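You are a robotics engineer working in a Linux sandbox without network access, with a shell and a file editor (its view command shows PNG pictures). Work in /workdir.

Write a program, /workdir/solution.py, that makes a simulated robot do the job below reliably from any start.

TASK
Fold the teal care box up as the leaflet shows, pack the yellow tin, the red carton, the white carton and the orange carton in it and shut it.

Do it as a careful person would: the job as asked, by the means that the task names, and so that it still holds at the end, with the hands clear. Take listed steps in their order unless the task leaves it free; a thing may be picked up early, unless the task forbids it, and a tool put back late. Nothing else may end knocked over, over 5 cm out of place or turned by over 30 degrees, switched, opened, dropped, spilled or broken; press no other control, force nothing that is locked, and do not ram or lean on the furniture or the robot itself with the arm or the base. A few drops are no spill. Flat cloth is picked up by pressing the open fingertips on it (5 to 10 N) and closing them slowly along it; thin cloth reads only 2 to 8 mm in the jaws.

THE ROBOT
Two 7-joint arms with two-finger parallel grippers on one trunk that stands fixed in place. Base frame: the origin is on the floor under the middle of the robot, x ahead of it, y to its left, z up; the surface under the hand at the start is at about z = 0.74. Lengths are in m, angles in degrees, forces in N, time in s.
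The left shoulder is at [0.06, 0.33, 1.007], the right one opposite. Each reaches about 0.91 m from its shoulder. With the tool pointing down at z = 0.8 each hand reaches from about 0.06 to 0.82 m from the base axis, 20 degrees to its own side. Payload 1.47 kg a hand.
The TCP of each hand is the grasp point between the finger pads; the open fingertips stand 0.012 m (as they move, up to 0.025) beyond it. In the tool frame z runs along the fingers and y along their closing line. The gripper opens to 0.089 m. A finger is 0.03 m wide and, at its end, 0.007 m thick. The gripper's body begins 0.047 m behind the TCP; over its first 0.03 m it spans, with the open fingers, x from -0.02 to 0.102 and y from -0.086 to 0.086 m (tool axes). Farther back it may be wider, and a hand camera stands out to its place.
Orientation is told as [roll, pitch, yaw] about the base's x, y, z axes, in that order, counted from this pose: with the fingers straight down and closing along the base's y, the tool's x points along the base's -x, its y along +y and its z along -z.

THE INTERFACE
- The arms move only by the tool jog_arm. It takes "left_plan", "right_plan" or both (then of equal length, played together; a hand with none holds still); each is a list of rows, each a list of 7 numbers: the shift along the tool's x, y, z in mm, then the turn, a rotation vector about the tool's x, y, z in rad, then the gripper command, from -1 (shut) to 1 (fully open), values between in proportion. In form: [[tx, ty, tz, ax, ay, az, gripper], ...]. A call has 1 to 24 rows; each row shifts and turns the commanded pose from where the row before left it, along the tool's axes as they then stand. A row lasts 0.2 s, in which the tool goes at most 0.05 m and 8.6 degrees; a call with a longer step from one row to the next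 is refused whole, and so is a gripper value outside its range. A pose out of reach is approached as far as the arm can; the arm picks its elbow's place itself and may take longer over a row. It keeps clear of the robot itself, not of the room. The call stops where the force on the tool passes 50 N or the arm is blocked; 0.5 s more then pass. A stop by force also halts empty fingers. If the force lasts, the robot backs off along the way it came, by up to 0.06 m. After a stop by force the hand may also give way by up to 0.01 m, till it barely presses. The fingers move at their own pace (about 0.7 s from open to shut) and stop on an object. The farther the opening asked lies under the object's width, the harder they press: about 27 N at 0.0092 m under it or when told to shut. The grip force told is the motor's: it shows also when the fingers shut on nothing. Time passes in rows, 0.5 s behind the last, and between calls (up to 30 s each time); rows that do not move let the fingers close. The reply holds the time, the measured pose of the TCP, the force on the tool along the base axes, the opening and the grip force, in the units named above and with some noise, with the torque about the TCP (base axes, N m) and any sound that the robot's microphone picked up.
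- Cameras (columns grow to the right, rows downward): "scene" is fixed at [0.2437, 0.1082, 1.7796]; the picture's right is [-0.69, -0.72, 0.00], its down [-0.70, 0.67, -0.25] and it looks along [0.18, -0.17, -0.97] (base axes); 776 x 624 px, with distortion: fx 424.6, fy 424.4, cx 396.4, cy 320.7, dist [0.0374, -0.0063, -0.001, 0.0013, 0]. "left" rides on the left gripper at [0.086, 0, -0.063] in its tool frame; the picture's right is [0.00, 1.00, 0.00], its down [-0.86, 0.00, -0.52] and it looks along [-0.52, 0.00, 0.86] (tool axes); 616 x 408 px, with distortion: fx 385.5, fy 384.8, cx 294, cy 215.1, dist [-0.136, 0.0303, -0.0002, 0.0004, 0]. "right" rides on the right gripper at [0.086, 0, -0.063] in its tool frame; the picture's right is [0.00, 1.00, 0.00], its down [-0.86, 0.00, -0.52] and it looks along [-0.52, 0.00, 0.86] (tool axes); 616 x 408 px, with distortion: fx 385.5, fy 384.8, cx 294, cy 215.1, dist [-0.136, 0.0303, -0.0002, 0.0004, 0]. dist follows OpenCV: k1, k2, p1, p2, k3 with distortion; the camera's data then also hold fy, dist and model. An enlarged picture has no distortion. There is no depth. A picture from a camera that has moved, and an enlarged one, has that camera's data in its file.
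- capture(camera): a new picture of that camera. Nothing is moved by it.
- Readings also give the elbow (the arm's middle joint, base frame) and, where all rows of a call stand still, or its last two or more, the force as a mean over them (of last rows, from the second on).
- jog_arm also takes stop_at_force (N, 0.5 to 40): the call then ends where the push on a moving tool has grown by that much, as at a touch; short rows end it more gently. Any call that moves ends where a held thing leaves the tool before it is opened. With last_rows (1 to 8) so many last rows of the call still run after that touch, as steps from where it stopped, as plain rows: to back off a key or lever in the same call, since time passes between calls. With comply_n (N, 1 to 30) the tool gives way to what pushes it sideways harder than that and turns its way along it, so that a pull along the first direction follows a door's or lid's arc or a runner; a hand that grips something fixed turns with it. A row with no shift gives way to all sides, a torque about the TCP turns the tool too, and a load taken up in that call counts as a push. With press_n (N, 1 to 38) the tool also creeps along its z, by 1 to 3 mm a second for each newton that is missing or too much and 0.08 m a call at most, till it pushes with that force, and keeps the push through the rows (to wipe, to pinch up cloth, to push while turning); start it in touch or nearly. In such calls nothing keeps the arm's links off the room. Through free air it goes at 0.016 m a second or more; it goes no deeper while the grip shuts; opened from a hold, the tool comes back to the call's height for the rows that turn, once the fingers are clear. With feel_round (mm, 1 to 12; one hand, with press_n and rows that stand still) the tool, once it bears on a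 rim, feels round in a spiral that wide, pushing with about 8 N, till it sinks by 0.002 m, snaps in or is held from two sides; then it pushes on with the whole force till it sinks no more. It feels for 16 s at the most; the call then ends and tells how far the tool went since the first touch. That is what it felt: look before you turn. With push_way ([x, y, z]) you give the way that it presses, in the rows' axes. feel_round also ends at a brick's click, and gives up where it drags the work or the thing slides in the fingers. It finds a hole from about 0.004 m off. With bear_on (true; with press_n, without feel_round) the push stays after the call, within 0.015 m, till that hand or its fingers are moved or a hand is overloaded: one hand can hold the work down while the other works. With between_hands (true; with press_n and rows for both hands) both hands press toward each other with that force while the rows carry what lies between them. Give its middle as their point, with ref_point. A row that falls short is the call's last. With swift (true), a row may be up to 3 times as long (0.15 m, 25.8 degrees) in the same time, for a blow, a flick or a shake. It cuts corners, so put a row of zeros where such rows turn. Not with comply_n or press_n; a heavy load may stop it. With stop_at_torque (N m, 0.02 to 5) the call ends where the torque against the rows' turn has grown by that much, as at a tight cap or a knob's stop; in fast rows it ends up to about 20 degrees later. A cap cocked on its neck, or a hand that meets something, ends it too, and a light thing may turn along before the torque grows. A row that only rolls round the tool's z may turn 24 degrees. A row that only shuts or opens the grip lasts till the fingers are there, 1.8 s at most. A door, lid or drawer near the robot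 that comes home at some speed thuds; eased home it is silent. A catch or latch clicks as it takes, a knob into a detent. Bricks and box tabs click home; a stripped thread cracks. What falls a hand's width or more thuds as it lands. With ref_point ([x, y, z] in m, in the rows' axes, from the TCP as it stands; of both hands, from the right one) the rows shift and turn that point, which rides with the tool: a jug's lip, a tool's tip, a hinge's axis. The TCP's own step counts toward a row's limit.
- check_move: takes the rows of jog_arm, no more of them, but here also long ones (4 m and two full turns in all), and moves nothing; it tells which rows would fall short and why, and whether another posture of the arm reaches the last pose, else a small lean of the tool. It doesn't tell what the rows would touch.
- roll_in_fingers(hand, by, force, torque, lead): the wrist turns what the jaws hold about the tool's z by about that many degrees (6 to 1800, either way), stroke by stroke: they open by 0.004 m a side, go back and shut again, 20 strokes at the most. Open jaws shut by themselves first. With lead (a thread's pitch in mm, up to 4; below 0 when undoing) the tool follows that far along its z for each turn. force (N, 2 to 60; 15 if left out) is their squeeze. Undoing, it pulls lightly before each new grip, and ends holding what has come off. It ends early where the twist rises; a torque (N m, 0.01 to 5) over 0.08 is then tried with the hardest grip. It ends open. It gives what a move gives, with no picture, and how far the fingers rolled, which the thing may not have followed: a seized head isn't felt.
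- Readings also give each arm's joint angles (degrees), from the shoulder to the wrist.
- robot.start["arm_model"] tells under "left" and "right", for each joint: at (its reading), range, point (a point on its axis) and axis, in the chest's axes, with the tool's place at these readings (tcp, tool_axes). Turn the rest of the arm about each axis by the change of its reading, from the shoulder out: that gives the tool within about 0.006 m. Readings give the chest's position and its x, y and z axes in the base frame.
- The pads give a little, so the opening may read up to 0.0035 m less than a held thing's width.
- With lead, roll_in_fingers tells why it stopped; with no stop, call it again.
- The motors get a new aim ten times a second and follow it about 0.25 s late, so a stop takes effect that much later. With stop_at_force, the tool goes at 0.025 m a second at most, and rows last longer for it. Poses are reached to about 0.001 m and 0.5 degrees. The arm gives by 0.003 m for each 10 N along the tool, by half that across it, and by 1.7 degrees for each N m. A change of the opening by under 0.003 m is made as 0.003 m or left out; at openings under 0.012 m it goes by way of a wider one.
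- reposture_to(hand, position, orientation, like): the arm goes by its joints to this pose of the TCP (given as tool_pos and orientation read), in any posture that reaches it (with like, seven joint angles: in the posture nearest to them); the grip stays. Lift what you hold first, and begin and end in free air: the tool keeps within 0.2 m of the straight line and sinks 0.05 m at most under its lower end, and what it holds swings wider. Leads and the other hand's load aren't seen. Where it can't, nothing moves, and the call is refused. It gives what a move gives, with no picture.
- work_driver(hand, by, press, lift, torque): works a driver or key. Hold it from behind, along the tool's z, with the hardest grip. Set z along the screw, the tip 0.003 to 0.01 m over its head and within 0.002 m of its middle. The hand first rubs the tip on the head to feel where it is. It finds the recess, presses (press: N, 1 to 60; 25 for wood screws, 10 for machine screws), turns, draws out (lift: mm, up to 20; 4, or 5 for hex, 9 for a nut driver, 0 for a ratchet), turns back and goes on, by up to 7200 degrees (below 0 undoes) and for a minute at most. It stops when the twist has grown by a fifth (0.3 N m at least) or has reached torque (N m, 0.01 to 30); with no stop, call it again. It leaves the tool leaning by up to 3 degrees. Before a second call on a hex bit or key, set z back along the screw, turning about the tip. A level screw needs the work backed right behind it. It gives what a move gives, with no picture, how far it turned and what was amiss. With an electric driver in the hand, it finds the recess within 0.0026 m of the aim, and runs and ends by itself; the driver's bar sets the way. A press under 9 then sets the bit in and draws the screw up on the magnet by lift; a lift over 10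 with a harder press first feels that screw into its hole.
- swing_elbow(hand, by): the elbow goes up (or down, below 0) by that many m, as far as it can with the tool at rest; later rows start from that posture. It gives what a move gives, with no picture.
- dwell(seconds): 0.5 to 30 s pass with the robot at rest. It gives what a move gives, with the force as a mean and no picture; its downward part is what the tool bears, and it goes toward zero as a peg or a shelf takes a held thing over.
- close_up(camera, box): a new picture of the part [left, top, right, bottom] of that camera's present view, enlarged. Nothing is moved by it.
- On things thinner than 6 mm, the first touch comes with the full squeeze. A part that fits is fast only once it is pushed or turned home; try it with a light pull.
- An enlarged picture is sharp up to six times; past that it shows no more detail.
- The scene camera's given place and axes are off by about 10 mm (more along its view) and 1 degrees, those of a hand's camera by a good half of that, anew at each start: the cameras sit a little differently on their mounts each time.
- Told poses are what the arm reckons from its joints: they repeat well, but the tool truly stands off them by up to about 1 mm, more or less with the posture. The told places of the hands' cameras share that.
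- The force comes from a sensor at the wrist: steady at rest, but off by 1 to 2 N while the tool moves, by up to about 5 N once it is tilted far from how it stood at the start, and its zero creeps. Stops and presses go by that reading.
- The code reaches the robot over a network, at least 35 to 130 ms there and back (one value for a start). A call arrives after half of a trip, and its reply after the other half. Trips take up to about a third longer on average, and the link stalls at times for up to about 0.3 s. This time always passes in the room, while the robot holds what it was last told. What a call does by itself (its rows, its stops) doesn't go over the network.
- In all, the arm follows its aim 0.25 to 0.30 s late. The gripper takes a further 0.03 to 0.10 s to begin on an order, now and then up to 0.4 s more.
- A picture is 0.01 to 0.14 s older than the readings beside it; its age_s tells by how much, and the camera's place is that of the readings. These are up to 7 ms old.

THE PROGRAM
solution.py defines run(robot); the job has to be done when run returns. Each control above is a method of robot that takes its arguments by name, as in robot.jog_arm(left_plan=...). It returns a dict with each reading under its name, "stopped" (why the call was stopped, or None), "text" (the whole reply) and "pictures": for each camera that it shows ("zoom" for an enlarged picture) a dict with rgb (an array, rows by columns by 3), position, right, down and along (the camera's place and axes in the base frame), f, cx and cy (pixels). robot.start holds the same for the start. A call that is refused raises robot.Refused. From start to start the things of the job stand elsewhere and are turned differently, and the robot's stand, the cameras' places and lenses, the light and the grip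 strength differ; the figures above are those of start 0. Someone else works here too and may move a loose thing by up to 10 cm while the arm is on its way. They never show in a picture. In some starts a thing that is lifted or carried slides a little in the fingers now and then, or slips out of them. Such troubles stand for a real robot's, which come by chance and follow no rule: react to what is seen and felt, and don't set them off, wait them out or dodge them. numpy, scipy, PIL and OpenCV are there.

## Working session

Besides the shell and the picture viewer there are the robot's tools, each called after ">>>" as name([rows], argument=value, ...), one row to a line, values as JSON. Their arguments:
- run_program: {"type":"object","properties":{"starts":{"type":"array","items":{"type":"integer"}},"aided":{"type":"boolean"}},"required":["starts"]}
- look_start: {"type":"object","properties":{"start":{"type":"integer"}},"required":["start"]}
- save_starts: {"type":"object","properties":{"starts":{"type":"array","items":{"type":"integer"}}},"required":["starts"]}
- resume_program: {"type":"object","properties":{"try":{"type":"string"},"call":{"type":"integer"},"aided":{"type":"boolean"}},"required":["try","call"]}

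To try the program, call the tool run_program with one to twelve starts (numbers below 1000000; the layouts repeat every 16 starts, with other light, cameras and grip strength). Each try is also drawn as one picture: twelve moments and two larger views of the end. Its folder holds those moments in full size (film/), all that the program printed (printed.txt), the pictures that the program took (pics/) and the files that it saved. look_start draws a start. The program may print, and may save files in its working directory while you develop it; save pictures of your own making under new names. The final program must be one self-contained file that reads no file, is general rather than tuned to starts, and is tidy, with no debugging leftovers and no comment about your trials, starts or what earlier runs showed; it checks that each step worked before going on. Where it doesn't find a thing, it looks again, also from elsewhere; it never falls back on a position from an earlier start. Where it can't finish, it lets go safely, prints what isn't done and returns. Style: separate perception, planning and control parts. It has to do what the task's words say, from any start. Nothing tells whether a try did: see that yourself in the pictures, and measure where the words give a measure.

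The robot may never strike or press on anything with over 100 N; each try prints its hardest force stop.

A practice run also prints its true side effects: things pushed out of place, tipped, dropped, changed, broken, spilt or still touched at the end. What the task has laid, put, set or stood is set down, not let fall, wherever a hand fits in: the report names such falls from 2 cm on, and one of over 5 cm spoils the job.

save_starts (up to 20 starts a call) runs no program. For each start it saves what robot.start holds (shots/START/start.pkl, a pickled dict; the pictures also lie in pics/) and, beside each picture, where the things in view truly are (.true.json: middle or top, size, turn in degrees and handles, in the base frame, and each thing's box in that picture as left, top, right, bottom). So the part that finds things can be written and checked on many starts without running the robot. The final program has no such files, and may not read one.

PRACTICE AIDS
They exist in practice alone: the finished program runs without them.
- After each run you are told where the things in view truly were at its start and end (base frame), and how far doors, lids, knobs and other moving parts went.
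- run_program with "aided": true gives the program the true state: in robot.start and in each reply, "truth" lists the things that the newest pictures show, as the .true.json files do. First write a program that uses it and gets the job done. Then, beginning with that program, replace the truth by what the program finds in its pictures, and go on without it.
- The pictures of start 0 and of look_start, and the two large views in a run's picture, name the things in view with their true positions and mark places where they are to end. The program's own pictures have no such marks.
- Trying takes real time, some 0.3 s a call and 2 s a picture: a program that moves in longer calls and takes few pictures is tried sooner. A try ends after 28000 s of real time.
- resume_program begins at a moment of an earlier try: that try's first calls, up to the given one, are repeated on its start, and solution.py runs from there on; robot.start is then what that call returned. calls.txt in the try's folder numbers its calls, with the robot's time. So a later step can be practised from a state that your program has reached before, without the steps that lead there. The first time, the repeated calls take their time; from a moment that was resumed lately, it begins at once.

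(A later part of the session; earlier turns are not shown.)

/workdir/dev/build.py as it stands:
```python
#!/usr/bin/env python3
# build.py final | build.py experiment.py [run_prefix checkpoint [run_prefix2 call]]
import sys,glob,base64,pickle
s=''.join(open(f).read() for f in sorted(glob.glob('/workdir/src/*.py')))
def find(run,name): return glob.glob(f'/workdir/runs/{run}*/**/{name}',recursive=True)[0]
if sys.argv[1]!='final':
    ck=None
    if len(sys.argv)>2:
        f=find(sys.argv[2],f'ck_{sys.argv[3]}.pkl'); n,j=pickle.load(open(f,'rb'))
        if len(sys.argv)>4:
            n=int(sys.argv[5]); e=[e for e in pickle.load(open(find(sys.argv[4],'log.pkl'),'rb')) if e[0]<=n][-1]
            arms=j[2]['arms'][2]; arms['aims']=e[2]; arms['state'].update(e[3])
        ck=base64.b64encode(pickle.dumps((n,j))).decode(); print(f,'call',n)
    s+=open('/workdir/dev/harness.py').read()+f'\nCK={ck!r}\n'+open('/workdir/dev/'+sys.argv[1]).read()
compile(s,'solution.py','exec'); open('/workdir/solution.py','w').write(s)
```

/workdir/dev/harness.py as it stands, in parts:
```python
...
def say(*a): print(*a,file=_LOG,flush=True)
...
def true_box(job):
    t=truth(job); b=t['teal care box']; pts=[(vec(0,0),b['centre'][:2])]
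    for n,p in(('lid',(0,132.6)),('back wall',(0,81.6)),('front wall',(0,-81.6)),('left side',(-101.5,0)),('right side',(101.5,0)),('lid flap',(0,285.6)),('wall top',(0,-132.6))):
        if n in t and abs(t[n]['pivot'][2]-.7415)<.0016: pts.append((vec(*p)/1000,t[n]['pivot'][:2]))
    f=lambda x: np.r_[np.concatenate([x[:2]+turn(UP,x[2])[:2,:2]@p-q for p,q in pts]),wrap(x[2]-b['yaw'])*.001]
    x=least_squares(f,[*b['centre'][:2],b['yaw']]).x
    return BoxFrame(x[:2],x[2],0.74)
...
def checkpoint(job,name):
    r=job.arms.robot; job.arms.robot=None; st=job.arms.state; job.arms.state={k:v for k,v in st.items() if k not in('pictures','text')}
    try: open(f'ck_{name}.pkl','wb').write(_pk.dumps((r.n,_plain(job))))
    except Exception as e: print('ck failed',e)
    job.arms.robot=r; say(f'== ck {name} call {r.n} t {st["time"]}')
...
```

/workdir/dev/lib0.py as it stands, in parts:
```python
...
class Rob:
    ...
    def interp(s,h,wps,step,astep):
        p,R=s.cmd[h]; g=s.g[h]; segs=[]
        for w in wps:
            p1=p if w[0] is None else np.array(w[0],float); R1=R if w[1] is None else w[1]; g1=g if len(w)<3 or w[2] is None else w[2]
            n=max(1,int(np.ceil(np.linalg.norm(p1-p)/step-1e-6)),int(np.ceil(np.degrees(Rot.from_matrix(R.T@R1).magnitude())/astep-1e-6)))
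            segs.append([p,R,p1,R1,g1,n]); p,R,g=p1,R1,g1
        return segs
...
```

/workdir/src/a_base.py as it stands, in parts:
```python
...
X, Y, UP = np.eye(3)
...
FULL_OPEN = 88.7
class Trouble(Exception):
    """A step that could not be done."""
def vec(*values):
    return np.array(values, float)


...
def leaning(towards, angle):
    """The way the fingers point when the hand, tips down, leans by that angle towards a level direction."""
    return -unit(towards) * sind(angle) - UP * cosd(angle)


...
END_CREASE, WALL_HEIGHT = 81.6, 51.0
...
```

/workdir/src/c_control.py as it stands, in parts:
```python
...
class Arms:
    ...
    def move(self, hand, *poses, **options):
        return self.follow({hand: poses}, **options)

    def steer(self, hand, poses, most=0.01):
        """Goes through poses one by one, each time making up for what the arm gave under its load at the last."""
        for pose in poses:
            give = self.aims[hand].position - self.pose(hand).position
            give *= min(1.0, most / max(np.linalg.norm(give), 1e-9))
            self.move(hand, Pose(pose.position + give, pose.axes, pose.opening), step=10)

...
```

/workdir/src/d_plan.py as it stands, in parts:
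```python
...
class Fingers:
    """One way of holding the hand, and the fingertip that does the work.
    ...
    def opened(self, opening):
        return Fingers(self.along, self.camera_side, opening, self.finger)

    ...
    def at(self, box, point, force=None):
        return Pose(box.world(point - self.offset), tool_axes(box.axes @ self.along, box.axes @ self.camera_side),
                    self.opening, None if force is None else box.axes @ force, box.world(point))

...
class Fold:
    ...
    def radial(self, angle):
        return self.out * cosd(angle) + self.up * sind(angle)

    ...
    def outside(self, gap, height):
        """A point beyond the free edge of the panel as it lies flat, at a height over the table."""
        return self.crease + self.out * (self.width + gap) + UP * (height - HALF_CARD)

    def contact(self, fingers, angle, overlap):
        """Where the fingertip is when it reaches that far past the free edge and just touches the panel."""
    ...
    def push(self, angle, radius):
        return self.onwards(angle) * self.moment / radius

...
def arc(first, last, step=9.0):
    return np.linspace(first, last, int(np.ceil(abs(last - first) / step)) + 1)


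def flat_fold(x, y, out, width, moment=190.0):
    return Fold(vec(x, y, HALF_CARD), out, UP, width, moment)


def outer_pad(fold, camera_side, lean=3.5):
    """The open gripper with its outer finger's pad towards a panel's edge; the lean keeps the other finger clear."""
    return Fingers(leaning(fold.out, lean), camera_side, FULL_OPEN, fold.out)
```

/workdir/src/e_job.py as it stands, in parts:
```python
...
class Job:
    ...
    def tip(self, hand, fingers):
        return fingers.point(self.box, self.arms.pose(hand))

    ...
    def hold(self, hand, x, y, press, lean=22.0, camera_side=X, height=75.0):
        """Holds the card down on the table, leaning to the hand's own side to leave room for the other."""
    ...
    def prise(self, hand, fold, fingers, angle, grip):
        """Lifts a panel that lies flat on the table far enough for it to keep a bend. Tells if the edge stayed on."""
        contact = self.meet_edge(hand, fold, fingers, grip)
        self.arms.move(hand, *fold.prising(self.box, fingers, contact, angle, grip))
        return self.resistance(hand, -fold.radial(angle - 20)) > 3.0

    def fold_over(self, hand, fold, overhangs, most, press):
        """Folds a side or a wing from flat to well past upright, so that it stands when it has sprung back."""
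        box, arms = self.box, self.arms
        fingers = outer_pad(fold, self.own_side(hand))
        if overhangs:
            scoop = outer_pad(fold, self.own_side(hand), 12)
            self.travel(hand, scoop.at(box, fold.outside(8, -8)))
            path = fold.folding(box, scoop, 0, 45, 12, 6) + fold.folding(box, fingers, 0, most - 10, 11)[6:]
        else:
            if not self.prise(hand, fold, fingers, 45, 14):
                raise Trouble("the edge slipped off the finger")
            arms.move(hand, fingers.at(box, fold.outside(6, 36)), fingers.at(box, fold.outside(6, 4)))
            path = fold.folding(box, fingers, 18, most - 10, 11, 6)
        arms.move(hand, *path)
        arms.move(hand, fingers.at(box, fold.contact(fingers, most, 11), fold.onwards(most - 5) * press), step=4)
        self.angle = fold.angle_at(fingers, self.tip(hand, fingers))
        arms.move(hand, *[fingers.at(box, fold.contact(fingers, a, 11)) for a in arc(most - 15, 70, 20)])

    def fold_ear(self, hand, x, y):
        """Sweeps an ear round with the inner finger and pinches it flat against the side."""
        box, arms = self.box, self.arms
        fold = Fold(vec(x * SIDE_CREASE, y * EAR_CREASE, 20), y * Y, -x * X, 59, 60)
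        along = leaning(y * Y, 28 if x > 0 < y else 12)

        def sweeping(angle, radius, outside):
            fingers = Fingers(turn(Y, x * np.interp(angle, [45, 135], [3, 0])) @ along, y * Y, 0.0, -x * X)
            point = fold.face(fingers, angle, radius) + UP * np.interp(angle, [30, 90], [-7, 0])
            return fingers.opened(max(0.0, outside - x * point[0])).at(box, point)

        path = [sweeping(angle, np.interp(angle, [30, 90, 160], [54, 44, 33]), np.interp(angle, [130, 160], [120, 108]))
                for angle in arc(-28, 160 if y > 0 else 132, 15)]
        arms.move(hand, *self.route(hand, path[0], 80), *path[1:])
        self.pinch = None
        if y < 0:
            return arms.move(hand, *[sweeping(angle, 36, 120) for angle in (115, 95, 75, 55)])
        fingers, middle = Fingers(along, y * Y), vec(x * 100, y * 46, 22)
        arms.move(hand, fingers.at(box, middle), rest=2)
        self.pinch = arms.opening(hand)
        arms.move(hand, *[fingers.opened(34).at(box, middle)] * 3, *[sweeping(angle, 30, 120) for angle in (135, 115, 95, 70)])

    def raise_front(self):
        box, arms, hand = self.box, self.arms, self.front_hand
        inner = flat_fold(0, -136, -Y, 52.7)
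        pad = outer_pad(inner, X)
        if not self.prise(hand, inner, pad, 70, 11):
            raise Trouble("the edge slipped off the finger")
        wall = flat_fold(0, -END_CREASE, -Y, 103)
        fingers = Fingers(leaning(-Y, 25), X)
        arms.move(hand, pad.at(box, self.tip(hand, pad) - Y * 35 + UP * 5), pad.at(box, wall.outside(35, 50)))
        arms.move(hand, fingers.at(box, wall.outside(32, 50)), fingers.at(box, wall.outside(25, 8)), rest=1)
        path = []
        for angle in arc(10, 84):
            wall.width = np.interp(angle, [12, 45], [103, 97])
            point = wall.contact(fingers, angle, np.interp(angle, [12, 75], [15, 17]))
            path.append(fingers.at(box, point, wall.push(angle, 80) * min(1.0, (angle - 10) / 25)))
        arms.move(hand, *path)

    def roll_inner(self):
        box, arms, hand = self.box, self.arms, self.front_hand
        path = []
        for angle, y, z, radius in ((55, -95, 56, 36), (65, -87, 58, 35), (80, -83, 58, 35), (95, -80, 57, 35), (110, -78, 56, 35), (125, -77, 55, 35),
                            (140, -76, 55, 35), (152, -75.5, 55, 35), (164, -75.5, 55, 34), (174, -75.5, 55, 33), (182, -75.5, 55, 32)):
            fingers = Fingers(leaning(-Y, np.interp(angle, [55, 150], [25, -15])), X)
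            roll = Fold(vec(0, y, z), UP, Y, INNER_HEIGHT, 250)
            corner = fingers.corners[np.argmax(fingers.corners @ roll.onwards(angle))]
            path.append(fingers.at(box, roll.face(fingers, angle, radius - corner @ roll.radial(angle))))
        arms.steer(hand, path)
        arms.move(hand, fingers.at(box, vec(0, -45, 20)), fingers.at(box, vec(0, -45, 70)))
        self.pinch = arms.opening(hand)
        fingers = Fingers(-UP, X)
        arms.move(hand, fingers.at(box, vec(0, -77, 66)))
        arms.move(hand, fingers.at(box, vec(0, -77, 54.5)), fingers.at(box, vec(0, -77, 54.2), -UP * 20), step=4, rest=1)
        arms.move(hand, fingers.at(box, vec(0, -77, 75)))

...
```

>>> resume_program(try="035_start3", call=36, aided=true)

```text
start 3: the program ran to its end; ended at 117 s after 14 calls; force stops 1, the hardest at 50 N; side effects: care box is still touched; care box inner is still touched; picture: runs/037_start3/film.png
truly, at the start (base frame, m): teal care box middle [0.612, -0.19, 0.741], turned 3.0 degrees; yellow tin middle [0.72, 0.224, 0.75], turned 55.0 degrees; teal care box inside top [0.612, -0.188, 0.743], turned 3.0 degrees; red carton middle [0.524, 0.265, 0.75], turned 102.0 degrees; white carton middle [0.505, -0.397, 0.749], turned 117.0 degrees; orange carton middle [0.712, -0.453, 0.75], turned 111.0 degrees; teal care box left front ear middle [0.49, -0.304, 0.741], turned to -0.0 degrees (shut 90.0, open 0.0); teal care box inner wall middle [0.62, -0.354, 0.741], turned to -0.0 degrees (shut 90.0, open 0.0); teal care box wall top middle [0.619, -0.326, 0.741], turned to -0.0 degrees (shut 90.0, open 0.0); teal care box front wall middle [0.617, -0.297, 0.741], turned to -0.0 degrees (shut 90.0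, open 0.0); teal care box left lid wing middle [0.485, 0.017, 0.741], turned to 0.0 degrees (shut 90.0, open 0.0); teal care box lid flap middle [0.597, 0.116, 0.741], turned to 0.0 degrees (shut 90.0, open 0.0); teal care box left side middle [0.485, -0.196, 0.741], turned to 0.0 degrees (shut 90.0, open 0.0); teal care box lid middle [0.602, 0.019, 0.741], turned to 0.0 degrees (shut 90.0, open 0.0); teal care box left back ear middle [0.48, -0.09, 0.741], turned to 0.0 degrees (shut 90.0, open 0.0); teal care box right front ear middle [0.744, -0.291, 0.741], turned to -0.0 degrees (shut 90.0, open 0.0)
truly, at the end (base frame, m): teal care box middle [0.584, -0.139, 0.741], turned 1.0 degrees; yellow tin middle [0.72, 0.224, 0.75], turned 55.0 degrees; teal care box inside top [0.584, -0.137, 0.743], turned 1.0 degrees; red carton middle [0.524, 0.265, 0.75], turned 102.0 degrees; white carton middle [0.505, -0.397, 0.749], turned 117.0 degrees; orange carton middle [0.712, -0.453, 0.75], turned 111.0 degrees; teal care box inner wall middle [0.585, -0.185, 0.803], turned to 23.8 degrees (shut 90.0, open 0.0); teal care box wall top middle [0.586, -0.211, 0.794], turned to 43.8 degrees (shut 90.0, open 0.0); teal care box back wall middle [0.581, -0.032, 0.742], turned to 0.1 degrees (shut 90.0, open 0.0); teal care box front wall middle [0.586, -0.217, 0.767], turned to 97.1 degrees (shut 90.0, open 0.0); teal care box right back ear middle [0.663, -0.06, 0.774], turned to 93.5 degrees (shut 90.0, open 0.0); teal care box left back ear middle [0.501, -0.063, 0.774], turned to 89.9 degrees (shut 90.0, open 0.0); teal care box right front ear middle [0.671, -0.199, 0.773], turned to 123.0 degrees (shut 90.0, open 0.0); teal care box left front ear middle [0.5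, -0.203, 0.773], turned to 122.9 degrees (shut 90.0, open 0.0); teal care box right side middle [0.693, -0.136, 0.766], turned to 73.6 degrees (shut 90.0, open 0.0); teal care box left side middle [0.475, -0.142, 0.766], turned to 73.7 degrees (shut 90.0, open 0.0)
truly, parts that move: teal care box left front ear turns from 90 (shut) to 0 (open) degrees: -0 at the start, -12.2 to 127.7 on the way, 122.9 at the end; teal care box inner wall turns from 90 (shut) to 0 (open) degrees: -0 at the start, -0 to 24 on the way, 23.8 at the end; teal care box wall top turns from 90 (shut) to 0 (open) degrees: -0 at the start, -0 to 43.8 on the way, 43.8 at the end; teal care box front wall turns from 90 (shut) to 0 (open) degrees: -0 at the start, -0.1 to 98.2 on the way, 97.1 at the end; teal care box left lid wing turns from 90 (shut) to 0 (open) degrees: 0 at the start, 0 to 0.3 on the way, 0.3 at the end; teal care box lid flap turns from 90 (shut) to 0 (open) degrees: 0 at the start, 0 to 0 on the way, 0 at the end; teal care box left side turns from 90 (shut) to 0 (open) degrees: 0 at the start, 0 to 89.1 on the way, 73.7 at the end; teal care box lid turns from 90 (shut) to 0 (open) degrees: 0 at the start, -0.4 to 0 on the way, -0.3 at the end
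job)
         ~~~~~~~~~~^^^^^
  File "solution.py", line 654, in experiment
    job.roll_inner(); say('pinch',job.pinch,'clicks',a.clicks)
    ~~~~~~~~~~~~~~^^
  File "solution.py", line 548, in roll_inner
    arms.steer(hand, path)
    ~~~~~~~~~~^^^^^^^^^^^^
  File "solution.py", line 255, in steer
    self.move(hand, Pose(pose.position + give, pose.axes, pose.opening), step=10)
    ~~~~~~~~~^^^^^^^^^^^^^^^^^^^^^^^^^^^^^^^^^^^^^^^^^^^^^^^^^^^^^^^^^^^^^^^^^^^^
  File "solution.py", line 248, in move
    return self.follow({hand: poses}, **options)
           ~~~~~~~~~~~^^^^^^^^^^^^^^^^^^^^^^^^^^
  File "solution.py", line 229, in follow
    raise Trouble("the arm met something: " + why)
<run_path>.Trouble: the arm met something: stopped in row 2 (right hand): the force on the tool passed its limit at 50 N (the readings are from after the stop); the commanded pose is now the measured one
```

```bash
cd /workdir && dev/l 5 | cut -c1-150
```

```text
/workdir/runs/037_start3
41 103s meet_edge<prise |F [-0.2 -144.1 2.6] F[-1.5 -9.5 2.8] w89 |
42 106s prise<raise_front |F [-0.0 -111.7 52.3] F[-0.7 -8.4 9.5] w89 | iw=24 wt=43
43 107s raise_front |F [0.5 -175.7 52.9] F[0.3 0.2 -0.1] w89 | iw=6 wt=16
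44 108s raise_front |F [0.0 -209.6 9.0] F[-0.2 0.0 0.1] w0 |
45 111s raise_front |F [0.4 -98.9 81.6] F[0.8 -1.9 0.6] w0 | fw=62 iw=16 lfe=77 ls=68 rfe=76 rs=66 wt=33
== ck front call 45 t 110.9
46 112s steer<roll_inner |F [0.9 -70.8 78.3] F[0.7 -1.6 3.8] w0 | fw=79 iw=18 lfe=87 rfe=87 wt=39
47 113s steer<roll_inner |F [1.0 -58.7 73.9] F[1.1 -1.0 4.8] w0 | fw=88 lfe=102 rfe=103 rs=68
48 114s steer<roll_inner |F [0.6 -47.6 67.1] F[0.5 -5.0 6.8] w0 | fw=98 iw=20 lfe=119 ls=72 rfe=119 rs=72 wt=40
49 115s steer<roll_inner |F [0.9 -45.3 63.7] F[-6.2 -11.2 20.9] w0 | iw=24 lfe=123 ls=74 rfe=126 wt=42
50 117s steer<roll_inner! |F [2.3 -43.6 65.0] F[-1.6 -1.1 5.9] w0 | rfe=123 rs=74 wt=44 d[1 1] 0
   ! ['stopped in row 2 (right hand): the force on the tool passed its limit at 50 N (the readings are from after the stop); the commanded pose is now
```

```bash
cd /workdir
python3 - <<'E'
s=open('src/e_job.py').read()
a=s.index("    def raise_front"); b=s.index("        self.pinch = arms.opening(hand)\n        fingers = Fingers(-UP, X)")
s=s[:a]+'''    def crease_roll(self):
        box, arms, hand = self.box, self.arms, self.front_hand
        inner = flat_fold(0, -136, -Y, 52.7, 220)
        pad = outer_pad(inner, X)
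        if not self.prise(hand, inner, pad, 60, 11):
            raise Trouble("the edge slipped off the finger")
        arms.move(hand, pad.at(box, self.tip(hand, pad) - Y * 35), pad.at(box, inner.outside(8, 10)))
        path = []
        for angle in arc(20, 155):
            fingers = Fingers(leaning(-Y, np.interp(angle, [60, 140], [3.5, -10])), X, np.interp(angle, [60, 120], [FULL_OPEN, 50]), -Y)
            point = inner.contact(fingers, angle, np.interp(angle, [50, 90], [7, 13]))
            path.append(fingers.at(box, point, inner.push(angle, 45) * min(1.0, (angle - 20) / 25)
                                   - inner.radial(angle) * np.interp(angle, [20, 60, 90, 120], [8, 6, 2, 0])))
        arms.move(hand, *path[:6]); arms.move(hand, *path[6:9]); arms.move(hand, *path[9:12]); arms.move(hand, *path[12:])
        arms.move(hand, fingers.at(box, vec(0, -112, 45)), fingers.at(box, vec(0, -135, 60)), pad.at(box, vec(0, -175, 62)))

    def raise_front(self):
        box, arms, hand = self.box, self.arms, self.front_hand
        wall = flat_fold(0, -END_CREASE, -Y, 57, 220)
        fingers = Fingers(leaning(-Y, 30), X, FULL_OPEN, -Y)
        arms.move(hand, fingers.at(box, vec(0, -175, 30)), fingers.at(box, vec(0, -152, 3)))
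        arms.move(hand, fingers.at(box, vec(0, -147, 0.5)), fingers.at(box, vec(0, -136, 0.5), Y * 5), step=6)
        path = [fingers.at(box, wall.contact(fingers, angle, np.interp(angle, [5, 60], [5, 15])),
                           wall.push(angle, 50) * min(1.0, angle / 25) - wall.radial(angle) * np.interp(angle, [5, 50], [5, 0]))
                for angle in arc(10, 78)]
        arms.move(hand, *path[:4]); arms.move(hand, *path[4:])

    def roll_inner(self):
        box, arms, hand = self.box, self.arms, self.front_hand
        top = vec(0, -83.4, 52)
        arms.steer(hand, [Fingers(leaning(-Y, lean), X, opening, -Y).at(box, vec(0, y, z)) for lean, opening, y, z in (
            (38, 75, -86, 42), (38, 50, -86, 42), (27, 50, -86, 42), (16, 47, -86, 41), (6, 42, -85.5, 38),
            (-1, 35, -85.5, 33), (-6, 28, -86.5, 26))])
        for lean, opening in ((-8, 22), (-4, 16), (0, 11), (3, 11)):
            fingers = Fingers(leaning(-Y, lean), X, opening, -Y)
            arms.move(hand, fingers.at(box, top + fingers.along * 30, -UP - Y * 2)._replace(opening=0.0), rest=1)
'''+s[b:]
s=s.replace('''        arms.move(hand, fingers.at(box, vec(0, -77, 66)))
''','''        arms.move(hand, fingers.opened(36).at(box, vec(0, -78.2, 22)), rest=2)
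        arms.move(hand, fingers.opened(36).at(box, vec(0, -78.2, 66)), fingers.at(box, vec(0, -77, 66)), rest=2)
''')
open('src/e_job.py','w').write(s)
E
cat > dev/x9.py <<'E'
def experiment(job):
    a=job.arms; job.box=true_box(job); F,L=job.front_hand,job.lid_hand
    job.hold(L,0,55,28,28,Y,20)
    job.crease_roll(); checkpoint(job,'creased')
    job.raise_front(); checkpoint(job,'front')
    job.roll_inner(); say('pinch',job.pinch,'clicks',a.clicks)
    job.box=B=true_box(job); checkpoint(job,'seated')
E
python3 dev/build.py x9.py 032 ears
```

```text
/workdir/runs/032_start3/ck_ears.pkl call 38
```

>>> resume_program(try="032_start3", call=38, aided=true)

```text
start 3: the program ran to its end; ended at 153 s after 33 calls; force stops 0; side effects: care box is still touched; picture: runs/038_start3/film.png
truly, at the start (base frame, m): teal care box middle [0.612, -0.19, 0.741], turned 3.0 degrees; yellow tin middle [0.72, 0.224, 0.75], turned 55.0 degrees; teal care box inside top [0.612, -0.188, 0.743], turned 3.0 degrees; red carton middle [0.524, 0.265, 0.75], turned 102.0 degrees; white carton middle [0.505, -0.397, 0.749], turned 117.0 degrees; orange carton middle [0.712, -0.453, 0.75], turned 111.0 degrees; teal care box left front ear middle [0.49, -0.304, 0.741], turned to -0.0 degrees (shut 90.0, open 0.0); teal care box inner wall middle [0.62, -0.354, 0.741], turned to -0.0 degrees (shut 90.0, open 0.0); teal care box wall top middle [0.619, -0.326, 0.741], turned to -0.0 degrees (shut 90.0, open 0.0); teal care box front wall middle [0.617, -0.297, 0.741], turned to -0.0 degrees (shut 90.0, open 0.0); teal care box left lid wing middle [0.485, 0.017, 0.741], turned to 0.0 degrees (shut 90.0, open 0.0); teal care box lid flap middle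 [0.597, 0.116, 0.741], turned to 0.0 degrees (shut 90.0, open 0.0); teal care box left side middle [0.485, -0.196, 0.741], turned to 0.0 degrees (shut 90.0, open 0.0); teal care box lid middle [0.602, 0.019, 0.741], turned to 0.0 degrees (shut 90.0, open 0.0); teal care box left back ear middle [0.48, -0.09, 0.741], turned to 0.0 degrees (shut 90.0, open 0.0); teal care box right front ear middle [0.744, -0.291, 0.741], turned to -0.0 degrees (shut 90.0, open 0.0)
truly, at the end (base frame, m): teal care box middle [0.584, -0.139, 0.741], turned 1.0 degrees; yellow tin middle [0.72, 0.224, 0.75], turned 55.0 degrees; teal care box inside top [0.584, -0.138, 0.743], turned 1.0 degrees; red carton middle [0.524, 0.265, 0.75], turned 102.0 degrees; white carton middle [0.505, -0.397, 0.749], turned 117.0 degrees; orange carton middle [0.712, -0.453, 0.75], turned 111.0 degrees; teal care box wall top middle [0.586, -0.218, 0.793], turned to 85.5 degrees (shut 90.0, open 0.0); teal care box back wall middle [0.582, -0.032, 0.742], turned to 0.3 degrees (shut 90.0, open 0.0); teal care box inner wall middle [0.586, -0.214, 0.768], turned to 93.6 degrees (shut 90.0, open 0.0); teal care box front wall middle [0.586, -0.221, 0.767], turned to 89.5 degrees (shut 90.0, open 0.0); teal care box left back ear middle [0.509, -0.063, 0.767], turned to 89.7 degrees (shut 90.0, open 0.0); teal care box right back ear middle [0.656, -0.06, 0.767], turned to 90.7 degrees (shut 90.0, open 0.0); teal care box left front ear middle [0.513, -0.22, 0.768], turned to 89.6 degrees (shut 90.0, open 0.0); teal care box right front ear middle [0.659, -0.216, 0.768], turned to 89.6 degrees (shut 90.0, open 0.0); teal care box left side middle [0.482, -0.142, 0.767], turned to 89.0 degrees (shut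 90.0, open 0.0); teal care box right side middle [0.686, -0.137, 0.767], turned to 89.0 degrees (shut 90.0, open 0.0)
truly, parts that move: teal care box left front ear turns from 90 (shut) to 0 (open) degrees: -0 at the start, -0 to 113.4 on the way, 89.6 at the end; teal care box inner wall turns from 90 (shut) to 0 (open) degrees: -0 at the start, -0 to 109.7 on the way, 93.6 at the end; teal care box wall top turns from 90 (shut) to 0 (open) degrees: -0 at the start, -0 to 124.4 on the way, 85.5 at the end; teal care box front wall turns from 90 (shut) to 0 (open) degrees: -0 at the start, -0.1 to 91 on the way, 89.5 at the end; teal care box left lid wing turns from 90 (shut) to 0 (open) degrees: 0 at the start, 0 to 0 on the way, 0 at the end; teal care box lid flap turns from 90 (shut) to 0 (open) degrees: 0 at the start, 0 to 0 on the way, 0 at the end; teal care box left side turns from 90 (shut) to 0 (open) degrees: 0 at the start, 0 to 92 on the way, 89 at the end; teal care box lid turns from 90 (shut) to 0 (open) degrees: 0 at the start, 0 to 0 on the way, 0 at the end
```

```bash
cd /workdir && dev/l 5 | cut -c1-150
```

```text
/workdir/runs/038_start3
43 111s meet_edge<prise |F [-0.2 -143.7 2.5] F[-1.4 -9.9 3.9] w89 |
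44 113s prise<crease_roll |F [-0.4 -118.4 47.5] F[-0.5 -9.4 7.6] w89 | iw=33 wt=27 d[0 1] 0
45 114s crease_roll |F [0.4 -153.0 12.9] F[0.3 -0.0 -0.1] w89 | iw=11 wt=8
46 117s crease_roll |F [0.1 -115.2 41.2] F[-0.2 -4.9 2.2] w87 | fw=5 iw=33 wt=27
47 118s crease_roll |F [0.2 -102.0 40.3] F[-0.1 -4.5 2.3] w70 | fw=10 iw=39 wt=41
48 120s crease_roll |F [0.1 -93.3 34.0] F[1.3 -3.8 1.4] w52 | fw=7 iw=36 wt=79
49 121s crease_roll |F [-0.3 -78.0 13.8] F[0.4 -3.0 2.9] w50 | fw=1 iw=33 wt=124
50 122s crease_roll |F [0.2 -130.2 64.5] F[0.1 0.3 0.4] w89 | iw=18 wt=62
== ck creased call 50 t 122.4
51 124s raise_front |F [0.3 -114.5 25.6] F[-0.3 0.0 -0.2] w89 |
52 126s raise_front |F [0.2 -95.5 24.2] F[0.3 -3.3 3.7] w89 |
53 127s raise_front |F [-0.1 -88.6 47.0] F[-1.2 -8.1 -0.1] w89 | fw=26
54 129s raise_front |F [0.1 -52.8 64.5] F[-0.7 -4.2 0.6] w89 | fw=77 lfe=92 wt=60 d[1 1] 0
== ck front call 54 t 128.7
55 130s steer<roll_inner |F [-0.3 -55.3 65.1] F[1.0 -3.0 -0.8] w76 | fw=84 iw=16 lfe=99 rfe=100 wt=54
56 131s steer<roll_inner |F [-0.6 -65.2 57.9] F[-0.2 -1.6 0.0] w50 | ls=77 rs=76
57 132s steer<roll_inner |F [0.8 -62.9 55.8] F[-1.6 -0.3 3.0] w50 | fw=87 iw=20 lfe=104 ls=79 rfe=105 rs=78 wt=58
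58 133s steer<roll_inner |F [1.3 -63.4 49.0] F[1.2 0.6 5.0] w46 | fw=85 iw=27 lfe=108 ls=85 rfe=109 rs=85 wt=68
59 135s steer<roll_inner |F [1.4 -62.1 44.3] F[-0.5 1.7 11.5] w43 | fw=90 lfe=113 ls=91 rfe=115 rs=92 wt=75
60 136s steer<roll_inner |F [1.4 -62.1 43.6] F[-7.4 7.0 28.7] w40 | iw=49 rfe=114 wt=60
61 137s steer<roll_inner |F [1.5 -65.4 39.0] F[-13.9 6.6 37.5] w34 | fw=91 iw=95 lfe=104 rfe=105 wt=30
62 139s roll_inner |F [1.7 -67.0 37.1] F[-10.0 8.6 27.8] w33 | iw=104 lfe=101 rfe=101 wt=27
63 140s roll_inner |F [2.0 -68.2 33.4] F[-5.0 10.0 18.5] w30 | iw=109 lfe=99 rfe=99
64 142s roll_inner! |F [-0.9 -78.5 21.1] F[0.2 -1.7 0.3] w9 | lfe=90 ls=88 rfe=90 rs=88 wt=70 d[1 0] 0
   ! ['stopped in row 2 (right hand): the held thing left the tool; the commanded pose is now the measured one']
65 144s roll_inner |L [0.5 54.7 9.2] F[0.7 0.6 30.7] w0 | d[1 1] 0
66 145s roll_inner |F [-0.7 -78.3 21.0] F[-1.6 1.8 0.3] w9 |
67 146s roll_inner |F [-0.6 -78.1 21.0] F[-1.5 1.9 0.1] w10 |
68 148s roll_inner |F [0.3 -76.9 21.6] F[0.4 -0.4 0.0] w36 | fw=90 iw=99 wt=80
69 150s roll_inner |F [-0.3 -75.9 65.4] F[-0.0 -0.4 0.2] w0 |
   ! ['heard: click, click']
70 152s roll_inner |F [-0.1 -75.6 53.5] F[-0.2 0.3 20.8] w0 | iw=94 wt=85
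71 153s roll_inner |F [-1.1 -75.8 74.0] F[-0.0 -0.3 0.2] w0 |
pinch 10.1 clicks 2
== ck seated call 71 t 153.3
```

```bash
cd /workdir
python3 - <<'E'
s=open('src/e_job.py').read()
a=s.index("        arms.steer(hand, [Fingers(leaning(-Y, lean)"); b=s.index("        self.pinch = arms.opening(hand)\n        fingers = Fingers(-UP, X)")
s=s[:a]+'''        arms.steer(hand, [Fingers(leaning(-Y, lean), X, opening, -Y).at(box, vec(0, y, z)) for lean, opening, y, z in (
            (38, 80, -85, 42), (40, 56, -84, 39), (36, 54, -84.5, 35), (30, 52, -84.5, 31), (25, 48, -84.5, 25),
            (16, 40, -84.5, 22), (5, 29, -84, 21), (0, 19, -84, 21))], 0.006)
        arms.move(hand, Fingers(-UP, X, 10).at(box, vec(0, -78.2, 22))._replace(opening=0.0), rest=1)
'''+s[b:]
open('src/e_job.py','w').write(s)
E
python3 dev/build.py x9.py 035 ears
```

```text
/workdir/runs/035_start3/ck_ears.pkl call 36
```

>>> resume_program(try="035_start3", call=36, aided=true)

```text
start 3: the program ran to its end; ended at 139 s after 29 calls; force stops 0; side effects: care box is still touched; care box front is still touched; care box roll is still touched; care box inner is still touched; picture: runs/039_start3/film.png
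truly, at the start (base frame, m): teal care box middle [0.612, -0.19, 0.741], turned 3.0 degrees; yellow tin middle [0.72, 0.224, 0.75], turned 55.0 degrees; teal care box inside top [0.612, -0.188, 0.743], turned 3.0 degrees; red carton middle [0.524, 0.265, 0.75], turned 102.0 degrees; white carton middle [0.505, -0.397, 0.749], turned 117.0 degrees; orange carton middle [0.712, -0.453, 0.75], turned 111.0 degrees; teal care box left front ear middle [0.49, -0.304, 0.741], turned to -0.0 degrees (shut 90.0, open 0.0); teal care box inner wall middle [0.62, -0.354, 0.741], turned to -0.0 degrees (shut 90.0, open 0.0); teal care box wall top middle [0.619, -0.326, 0.741], turned to -0.0 degrees (shut 90.0, open 0.0); teal care box front wall middle [0.617, -0.297, 0.741], turned to -0.0 degrees (shut 90.0, open 0.0); teal care box left lid wing middle [0.485, 0.017, 0.741], turned to 0.0 degrees (shut 90.0, open 0.0); teal care box lid flap middle [0.597, 0.116, 0.741], turned to 0.0 degrees (shut 90.0, open 0.0); teal care box left side middle [0.485, -0.196, 0.741], turned to 0.0 degrees (shut 90.0, open 0.0); teal care box lid middle [0.602, 0.019, 0.741], turned to 0.0 degrees (shut 90.0, open 0.0); teal care box left back ear middle [0.48, -0.09, 0.741], turned to 0.0 degrees (shut 90.0, open 0.0); teal care box right front ear middle [0.744, -0.291, 0.741], turned to -0.0 degrees (shut 90.0, open 0.0)
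truly, at the end (base frame, m): teal care box middle [0.581, -0.145, 0.763], turned 1.0 degrees; yellow tin middle [0.72, 0.224, 0.75], turned 55.0 degrees; teal care box inside top [0.581, -0.143, 0.764], turned 1.0 degrees; red carton middle [0.524, 0.265, 0.75], turned 102.0 degrees; white carton middle [0.505, -0.397, 0.749], turned 117.0 degrees; orange carton middle [0.712, -0.453, 0.75], turned 111.0 degrees; teal care box inner wall middle [0.581, -0.205, 0.832], turned to 98.2 degrees (shut 90.0, open 0.0); teal care box wall top middle [0.582, -0.229, 0.838], turned to 20.7 degrees (shut 90.0, open 0.0); teal care box front wall middle [0.582, -0.227, 0.809], turned to 67.6 degrees (shut 90.0, open 0.0); teal care box back wall middle [0.579, -0.04, 0.741], turned to 15.2 degrees (shut 90.0, open 0.0); teal care box right back ear middle [0.653, -0.063, 0.768], turned to 93.2 degrees (shut 90.0, open 0.0); teal care box left back ear middle [0.506, -0.063, 0.767], turned to 89.6 degrees (shut 90.0, open 0.0); teal care box right front ear middle [0.654, -0.214, 0.809], turned to 87.8 degrees (shut 90.0, open 0.0); teal care box left front ear middle [0.509, -0.215, 0.808], turned to 87.8 degrees (shut 90.0, open 0.0); teal care box right side middle [0.683, -0.137, 0.787], turned to 88.7 degrees (shut 90.0, open 0.0); teal care box left side middle [0.479, -0.139, 0.787], turned to 88.7 degrees (shut 90.0, open 0.0)
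truly, parts that move: teal care box left front ear turns from 90 (shut) to 0 (open) degrees: -0 at the start, -0 to 101.3 on the way, 87.8 at the end; teal care box inner wall turns from 90 (shut) to 0 (open) degrees: -0 at the start, -0 to 102.3 on the way, 98.2 at the end; teal care box wall top turns from 90 (shut) to 0 (open) degrees: -0 at the start, -0 to 134.4 on the way, 20.7 at the end; teal care box front wall turns from 90 (shut) to 0 (open) degrees: -0 at the start, -0.1 to 84.4 on the way, 67.6 at the end; teal care box left lid wing turns from 90 (shut) to 0 (open) degrees: 0 at the start, 0 to 0 on the way, 0 at the end; teal care box lid flap turns from 90 (shut) to 0 (open) degrees: 0 at the start, 0 to 0 on the way, 0 at the end; teal care box left side turns from 90 (shut) to 0 (open) degrees: 0 at the start, 0 to 90.7 on the way, 88.7 at the end; teal care box lid turns from 90 (shut) to 0 (open) degrees: 0 at the start, 0 to 0 on the way, 0 at the end
```

```bash
cd /workdir && dev/l 8 | cut -c1-150
```

```text
/workdir/runs/039_start3
44 109s crease_roll |F [0.3 -114.9 42.1] F[0.4 -4.1 1.8] w87 | fw=5 iw=22 wt=38
45 110s crease_roll |F [-0.0 -100.9 40.4] F[-0.1 -3.1 1.3] w69 | fw=10 wt=59
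46 111s crease_roll |F [0.2 -92.6 34.4] F[0.0 -3.8 1.4] w52 | fw=8 iw=20 wt=93
47 112s crease_roll |F [0.1 -77.5 14.7] F[0.6 -3.6 3.3] w52 | fw=1 iw=18 lfe=89 rfe=89 wt=134
48 114s crease_roll |F [0.8 -131.5 64.9] F[0.1 -0.0 0.1] w89 | iw=9 lfe=66 rfe=64 wt=67
== ck creased call 48 t 114.1
49 116s raise_front |F [0.5 -114.0 25.5] F[-0.2 0.1 -0.4] w89 |
50 117s raise_front |F [0.2 -95.2 24.1] F[0.1 -3.3 2.9] w89 |
51 119s raise_front |F [0.3 -88.0 47.6] F[-1.1 -8.0 -0.3] w89 | fw=27
52 120s raise_front |F [0.8 -53.1 65.8] F[0.7 -4.5 0.8] w89 | fw=77 lfe=91 ls=68 rfe=91 rs=68 wt=56 d[1 1] 0
== ck front call 52 t 120.4
53 122s steer<roll_inner |F [-0.6 -53.1 66.3] F[-0.3 -4.5 0.7] w81 | fw=84 iw=8 lfe=100 rfe=100 wt=52
54 123s steer<roll_inner |F [-0.3 -64.2 61.0] F[-4.3 -5.3 7.6] w61 | fw=81 iw=9 lfe=96 ls=72 rfe=97 rs=71 wt=57
55 125s steer<roll_inner |F [0.2 -64.9 56.9] F[-10.7 -8.3 18.5] w61 | fw=78 iw=13 ls=74 rs=73 wt=63
56 126s steer<roll_inner |F [0.4 -62.6 50.7] F[-9.6 -5.5 19.2] w60 | iw=17 lfe=101 ls=78 rfe=102 rs=78 wt=68
57 127s steer<roll_inner |F [1.1 -65.6 34.6] F[-1.7 -4.8 6.8] w55 | fw=69 iw=20 lfe=88 ls=90 rfe=88 rs=90 wt=90
58 129s steer<roll_inner |F [1.2 -65.2 30.6] F[-0.2 -5.7 8.0] w54 | fw=71 iw=39 lfe=90 rfe=90 wt=75
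59 130s steer<roll_inner |F [1.1 -66.2 25.9] F[2.9 -0.5 8.6] w50 | fw=77 iw=76 lfe=89 rfe=89 wt=48
60 132s steer<roll_inner |F [1.3 -67.3 24.2] F[3.1 6.5 7.8] w48 | fw=79 iw=94 wt=34
61 133s roll_inner |F [0.0 -68.9 24.1] F[3.2 9.8 0.2] w48 | d[0 -1] 0
62 135s roll_inner |F [0.0 -69.0 24.1] F[0.5 10.0 0.1] w48 |
63 136s roll_inner |F [-2.1 -65.8 63.3] F[3.1 12.8 -9.1] w48 | bw=14 fw=71 iw=90 wt=32 d[-2 -5] 0 tilt14
64 138s roll_inner |F [-2.9 -74.7 44.4] F[7.1 2.9 0.5] w48 | bw=6 fw=74 iw=102 wt=20 d[-2 -7] 0 tilt6
65 139s roll_inner |F [-3.1 -67.1 70.6] F[2.2 11.9 -8.7] w49 | bw=15 fw=68 iw=98 lfe=88 ls=89 rfe=88 rs=89 d[-2 -5] 0 tilt15
pinch 48.099999999999994 clicks 0
== ck seated call 65 t 139.2
```

```bash
cd /workdir
python3 - <<'E'
s=open('src/e_job.py').read()
a=s.index("        arms.steer(hand, [Fingers(leaning(-Y, lean)"); b=s.index("        self.pinch = arms.opening(hand)\n        fingers = Fingers(-UP, X)")
s=s[:a]+'''        arms.steer(hand, [Fingers(leaning(-Y, lean), X, opening, -Y).at(box, vec(0, y, z)) for lean, opening, y, z in (
            (57, 85, -86, 42), (57, 48, -86, 41), (45, 50, -85.5, 38), (36, 51, -85.5, 35), (30, 50, -85.5, 31), (24, 46, -85, 26),
            (14, 39, -84.5, 23), (3, 29, -84, 21), (-3, 19, -85, 21))], 0.006)
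        arms.move(hand, Fingers(-UP, X, 10).at(box, vec(0, -78.2, 22))._replace(opening=0.0), rest=1)
'''+s[b:]
s=s.replace("160 if y > 0 else 132","160 if y > 0 else 152")
s=s.replace("for angle in (115, 95, 75, 55)","for angle in (135, 115, 95, 75, 60)")
s=s.replace("arms.move(hand, *path[:6]); arms.move(hand, *path[6:9]); arms.move(hand, *path[9:12]); arms.move(hand, *path[12:])","arms.move(hand, *path)")
s=s.replace("arms.move(hand, *path[:4]); arms.move(hand, *path[4:])","arms.move(hand, *path)")
open('src/e_job.py','w').write(s)
E
python3 dev/build.py x9.py 035 ears
```

```text
/workdir/runs/035_start3/ck_ears.pkl call 36
```

>>> resume_program(try="035_start3", call=36, aided=true)

```text
start 3: the program ran to its end; ended at 139 s after 28 calls; force stops 0; side effects: care box is still touched; care box inner is still touched; picture: runs/040_start3/film.png
truly, at the start (base frame, m): teal care box middle [0.612, -0.19, 0.741], turned 3.0 degrees; yellow tin middle [0.72, 0.224, 0.75], turned 55.0 degrees; teal care box inside top [0.612, -0.188, 0.743], turned 3.0 degrees; red carton middle [0.524, 0.265, 0.75], turned 102.0 degrees; white carton middle [0.505, -0.397, 0.749], turned 117.0 degrees; orange carton middle [0.712, -0.453, 0.75], turned 111.0 degrees; teal care box left front ear middle [0.49, -0.304, 0.741], turned to -0.0 degrees (shut 90.0, open 0.0); teal care box inner wall middle [0.62, -0.354, 0.741], turned to -0.0 degrees (shut 90.0, open 0.0); teal care box wall top middle [0.619, -0.326, 0.741], turned to -0.0 degrees (shut 90.0, open 0.0); teal care box front wall middle [0.617, -0.297, 0.741], turned to -0.0 degrees (shut 90.0, open 0.0); teal care box left lid wing middle [0.485, 0.017, 0.741], turned to 0.0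 degrees (shut 90.0, open 0.0); teal care box lid flap middle [0.597, 0.116, 0.741], turned to 0.0 degrees (shut 90.0, open 0.0); teal care box left side middle [0.485, -0.196, 0.741], turned to 0.0 degrees (shut 90.0, open 0.0); teal care box lid middle [0.602, 0.019, 0.741], turned to 0.0 degrees (shut 90.0, open 0.0); teal care box left back ear middle [0.48, -0.09, 0.741], turned to 0.0 degrees (shut 90.0, open 0.0); teal care box right front ear middle [0.744, -0.291, 0.741], turned to -0.0 degrees (shut 90.0, open 0.0)
truly, at the end (base frame, m): teal care box middle [0.584, -0.14, 0.741], turned 1.0 degrees; yellow tin middle [0.72, 0.224, 0.75], turned 55.0 degrees; teal care box inside top [0.584, -0.138, 0.743], turned 1.0 degrees; red carton middle [0.524, 0.265, 0.75], turned 102.0 degrees; white carton middle [0.505, -0.397, 0.749], turned 117.0 degrees; orange carton middle [0.712, -0.453, 0.75], turned 111.0 degrees; teal care box inner wall middle [0.586, -0.234, 0.804], turned to 25.6 degrees (shut 90.0, open 0.0); teal care box back wall middle [0.581, -0.033, 0.742], turned to 0.4 degrees (shut 90.0, open 0.0); teal care box wall top middle [0.586, -0.253, 0.784], turned to 62.3 degrees (shut 90.0, open 0.0); teal care box right back ear middle [0.663, -0.062, 0.774], turned to 93.5 degrees (shut 90.0, open 0.0); teal care box front wall middle [0.586, -0.238, 0.761], turned to 49.4 degrees (shut 90.0, open 0.0); teal care box left back ear middle [0.501, -0.064, 0.773], turned to 89.9 degrees (shut 90.0, open 0.0); teal care box right front ear middle [0.667, -0.224, 0.774], turned to 74.5 degrees (shut 90.0, open 0.0); teal care box left front ear middle [0.505, -0.228, 0.774], turned to 74.7 degrees (shut 90.0, open 0.0); teal care box right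 side middle [0.692, -0.138, 0.766], turned to 74.6 degrees (shut 90.0, open 0.0); teal care box left side middle [0.475, -0.142, 0.766], turned to 74.8 degrees (shut 90.0, open 0.0)
truly, parts that move: teal care box left front ear turns from 90 (shut) to 0 (open) degrees: -0 at the start, -0 to 111.8 on the way, 74.7 at the end; teal care box inner wall turns from 90 (shut) to 0 (open) degrees: -0 at the start, -0 to 64.2 on the way, 25.6 at the end; teal care box wall top turns from 90 (shut) to 0 (open) degrees: -0 at the start, -0 to 134.7 on the way, 62.3 at the end; teal care box front wall turns from 90 (shut) to 0 (open) degrees: -0 at the start, -0.1 to 88.8 on the way, 49.4 at the end; teal care box left lid wing turns from 90 (shut) to 0 (open) degrees: 0 at the start, 0 to 0 on the way, 0 at the end; teal care box lid flap turns from 90 (shut) to 0 (open) degrees: 0 at the start, 0 to 0 on the way, 0 at the end; teal care box left side turns from 90 (shut) to 0 (open) degrees: 0 at the start, 0 to 90 on the way, 74.8 at the end; teal care box lid turns from 90 (shut) to 0 (open) degrees: 0 at the start, 0 to 0 on the way, 0 at the end
```

```bash
cd /workdir && dev/l 8 | cut -c1-150
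```

```text
/workdir/runs/040_start3
44 111s crease_roll |F [0.1 -77.5 14.8] F[0.3 -3.7 3.0] w52 | iw=18 lfe=89 rfe=89 wt=135
45 112s crease_roll |F [0.8 -131.8 65.5] F[0.3 -0.0 0.1] w89 | iw=9 lfe=66 rfe=64 wt=67
== ck creased call 45 t 112.2
46 114s raise_front |F [-0.0 -114.2 25.6] F[0.0 0.2 -0.1] w89 |
47 115s raise_front |F [0.4 -95.2 24.6] F[0.1 -3.0 3.2] w89 |
48 118s raise_front |F [0.5 -53.8 65.9] F[0.3 -4.7 1.1] w89 | fw=76 lfe=90 ls=68 rfe=91 rs=68 wt=57 d[1 1] 0
== ck front call 48 t 117.9
49 119s steer<roll_inner |F [-0.0 -63.2 77.2] F[0.1 -4.4 -0.7] w86 | fw=82 iw=7 lfe=97 rfe=97 wt=53
50 120s steer<roll_inner |F [-0.3 -70.7 62.5] F[-0.5 -3.0 1.1] w48 | fw=87 lfe=98 ls=71 rfe=98 rs=71 wt=46
51 122s steer<roll_inner |F [-0.3 -66.7 55.4] F[-0.8 -2.3 1.2] w48 | lfe=103 ls=74 rfe=104 rs=74 wt=57
52 123s steer<roll_inner |F [0.5 -64.0 51.1] F[-1.3 -1.1 3.5] w52 | fw=88 iw=10 lfe=109 ls=78 rfe=109 rs=78 wt=64
53 124s steer<roll_inner |F [0.8 -62.5 45.9] F[-0.9 0.7 6.8] w50 | iw=13 lfe=112 ls=83 rfe=113 rs=83 wt=72
54 125s steer<roll_inner |F [0.0 -64.1 34.8] F[-0.6 0.2 7.0] w47 | fw=86 iw=16 lfe=92 ls=90 rfe=101 rs=92 wt=90
55 126s steer<roll_inner |F [0.4 -64.4 35.0] F[-6.6 0.1 17.1] w41 | iw=32 lfe=89 ls=88 rfe=98 wt=83
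56 128s steer<roll_inner! |F [-0.6 -69.0 18.4] F[0.7 -0.1 0.9] w28 | fw=89 iw=52 ls=90 rfe=90 rs=90 wt=97 d[0 1] 0
   ! ['stopped in row 2 (right hand): the held thing left the tool; the commanded pose is now the measured one']
57 129s steer<roll_inner |L [0.6 55.3 8.9] F[-2.6 2.8 32.5] w0 |
58 130s steer<roll_inner |F [-0.5 -69.4 18.1] F[-0.7 1.6 4.0] w28 |
59 131s steer<roll_inner |F [-0.3 -73.4 18.0] F[-2.2 5.2 3.8] w24 | iw=62 d[1 0] 0
60 132s roll_inner |F [-0.5 -73.1 20.1] F[1.5 7.9 -3.4] w21 | iw=64 wt=96 d[1 0] 0 tilt1
61 135s roll_inner |F [-0.5 -75.6 22.2] F[-0.0 3.2 0.4] w37 | iw=52 d[1 0] 0
62 136s roll_inner |F [0.3 -79.2 66.7] F[-1.7 -2.4 2.8] w8 | fw=44 iw=32 lfe=73 ls=76 rfe=73 rs=76 wt=68
63 139s roll_inner |F [0.1 -79.6 64.6] F[-12.8 -4.1 41.9] w8 | fw=43 iw=37 wt=66
64 139s roll_inner |F [0.4 -79.0 74.7] F[0.1 -2.0 0.8] w6 | fw=49 iw=26 lfe=75 ls=75 rfe=74 wt=62
pinch 21.3 clicks 0
== ck seated call 64 t 139.4
```

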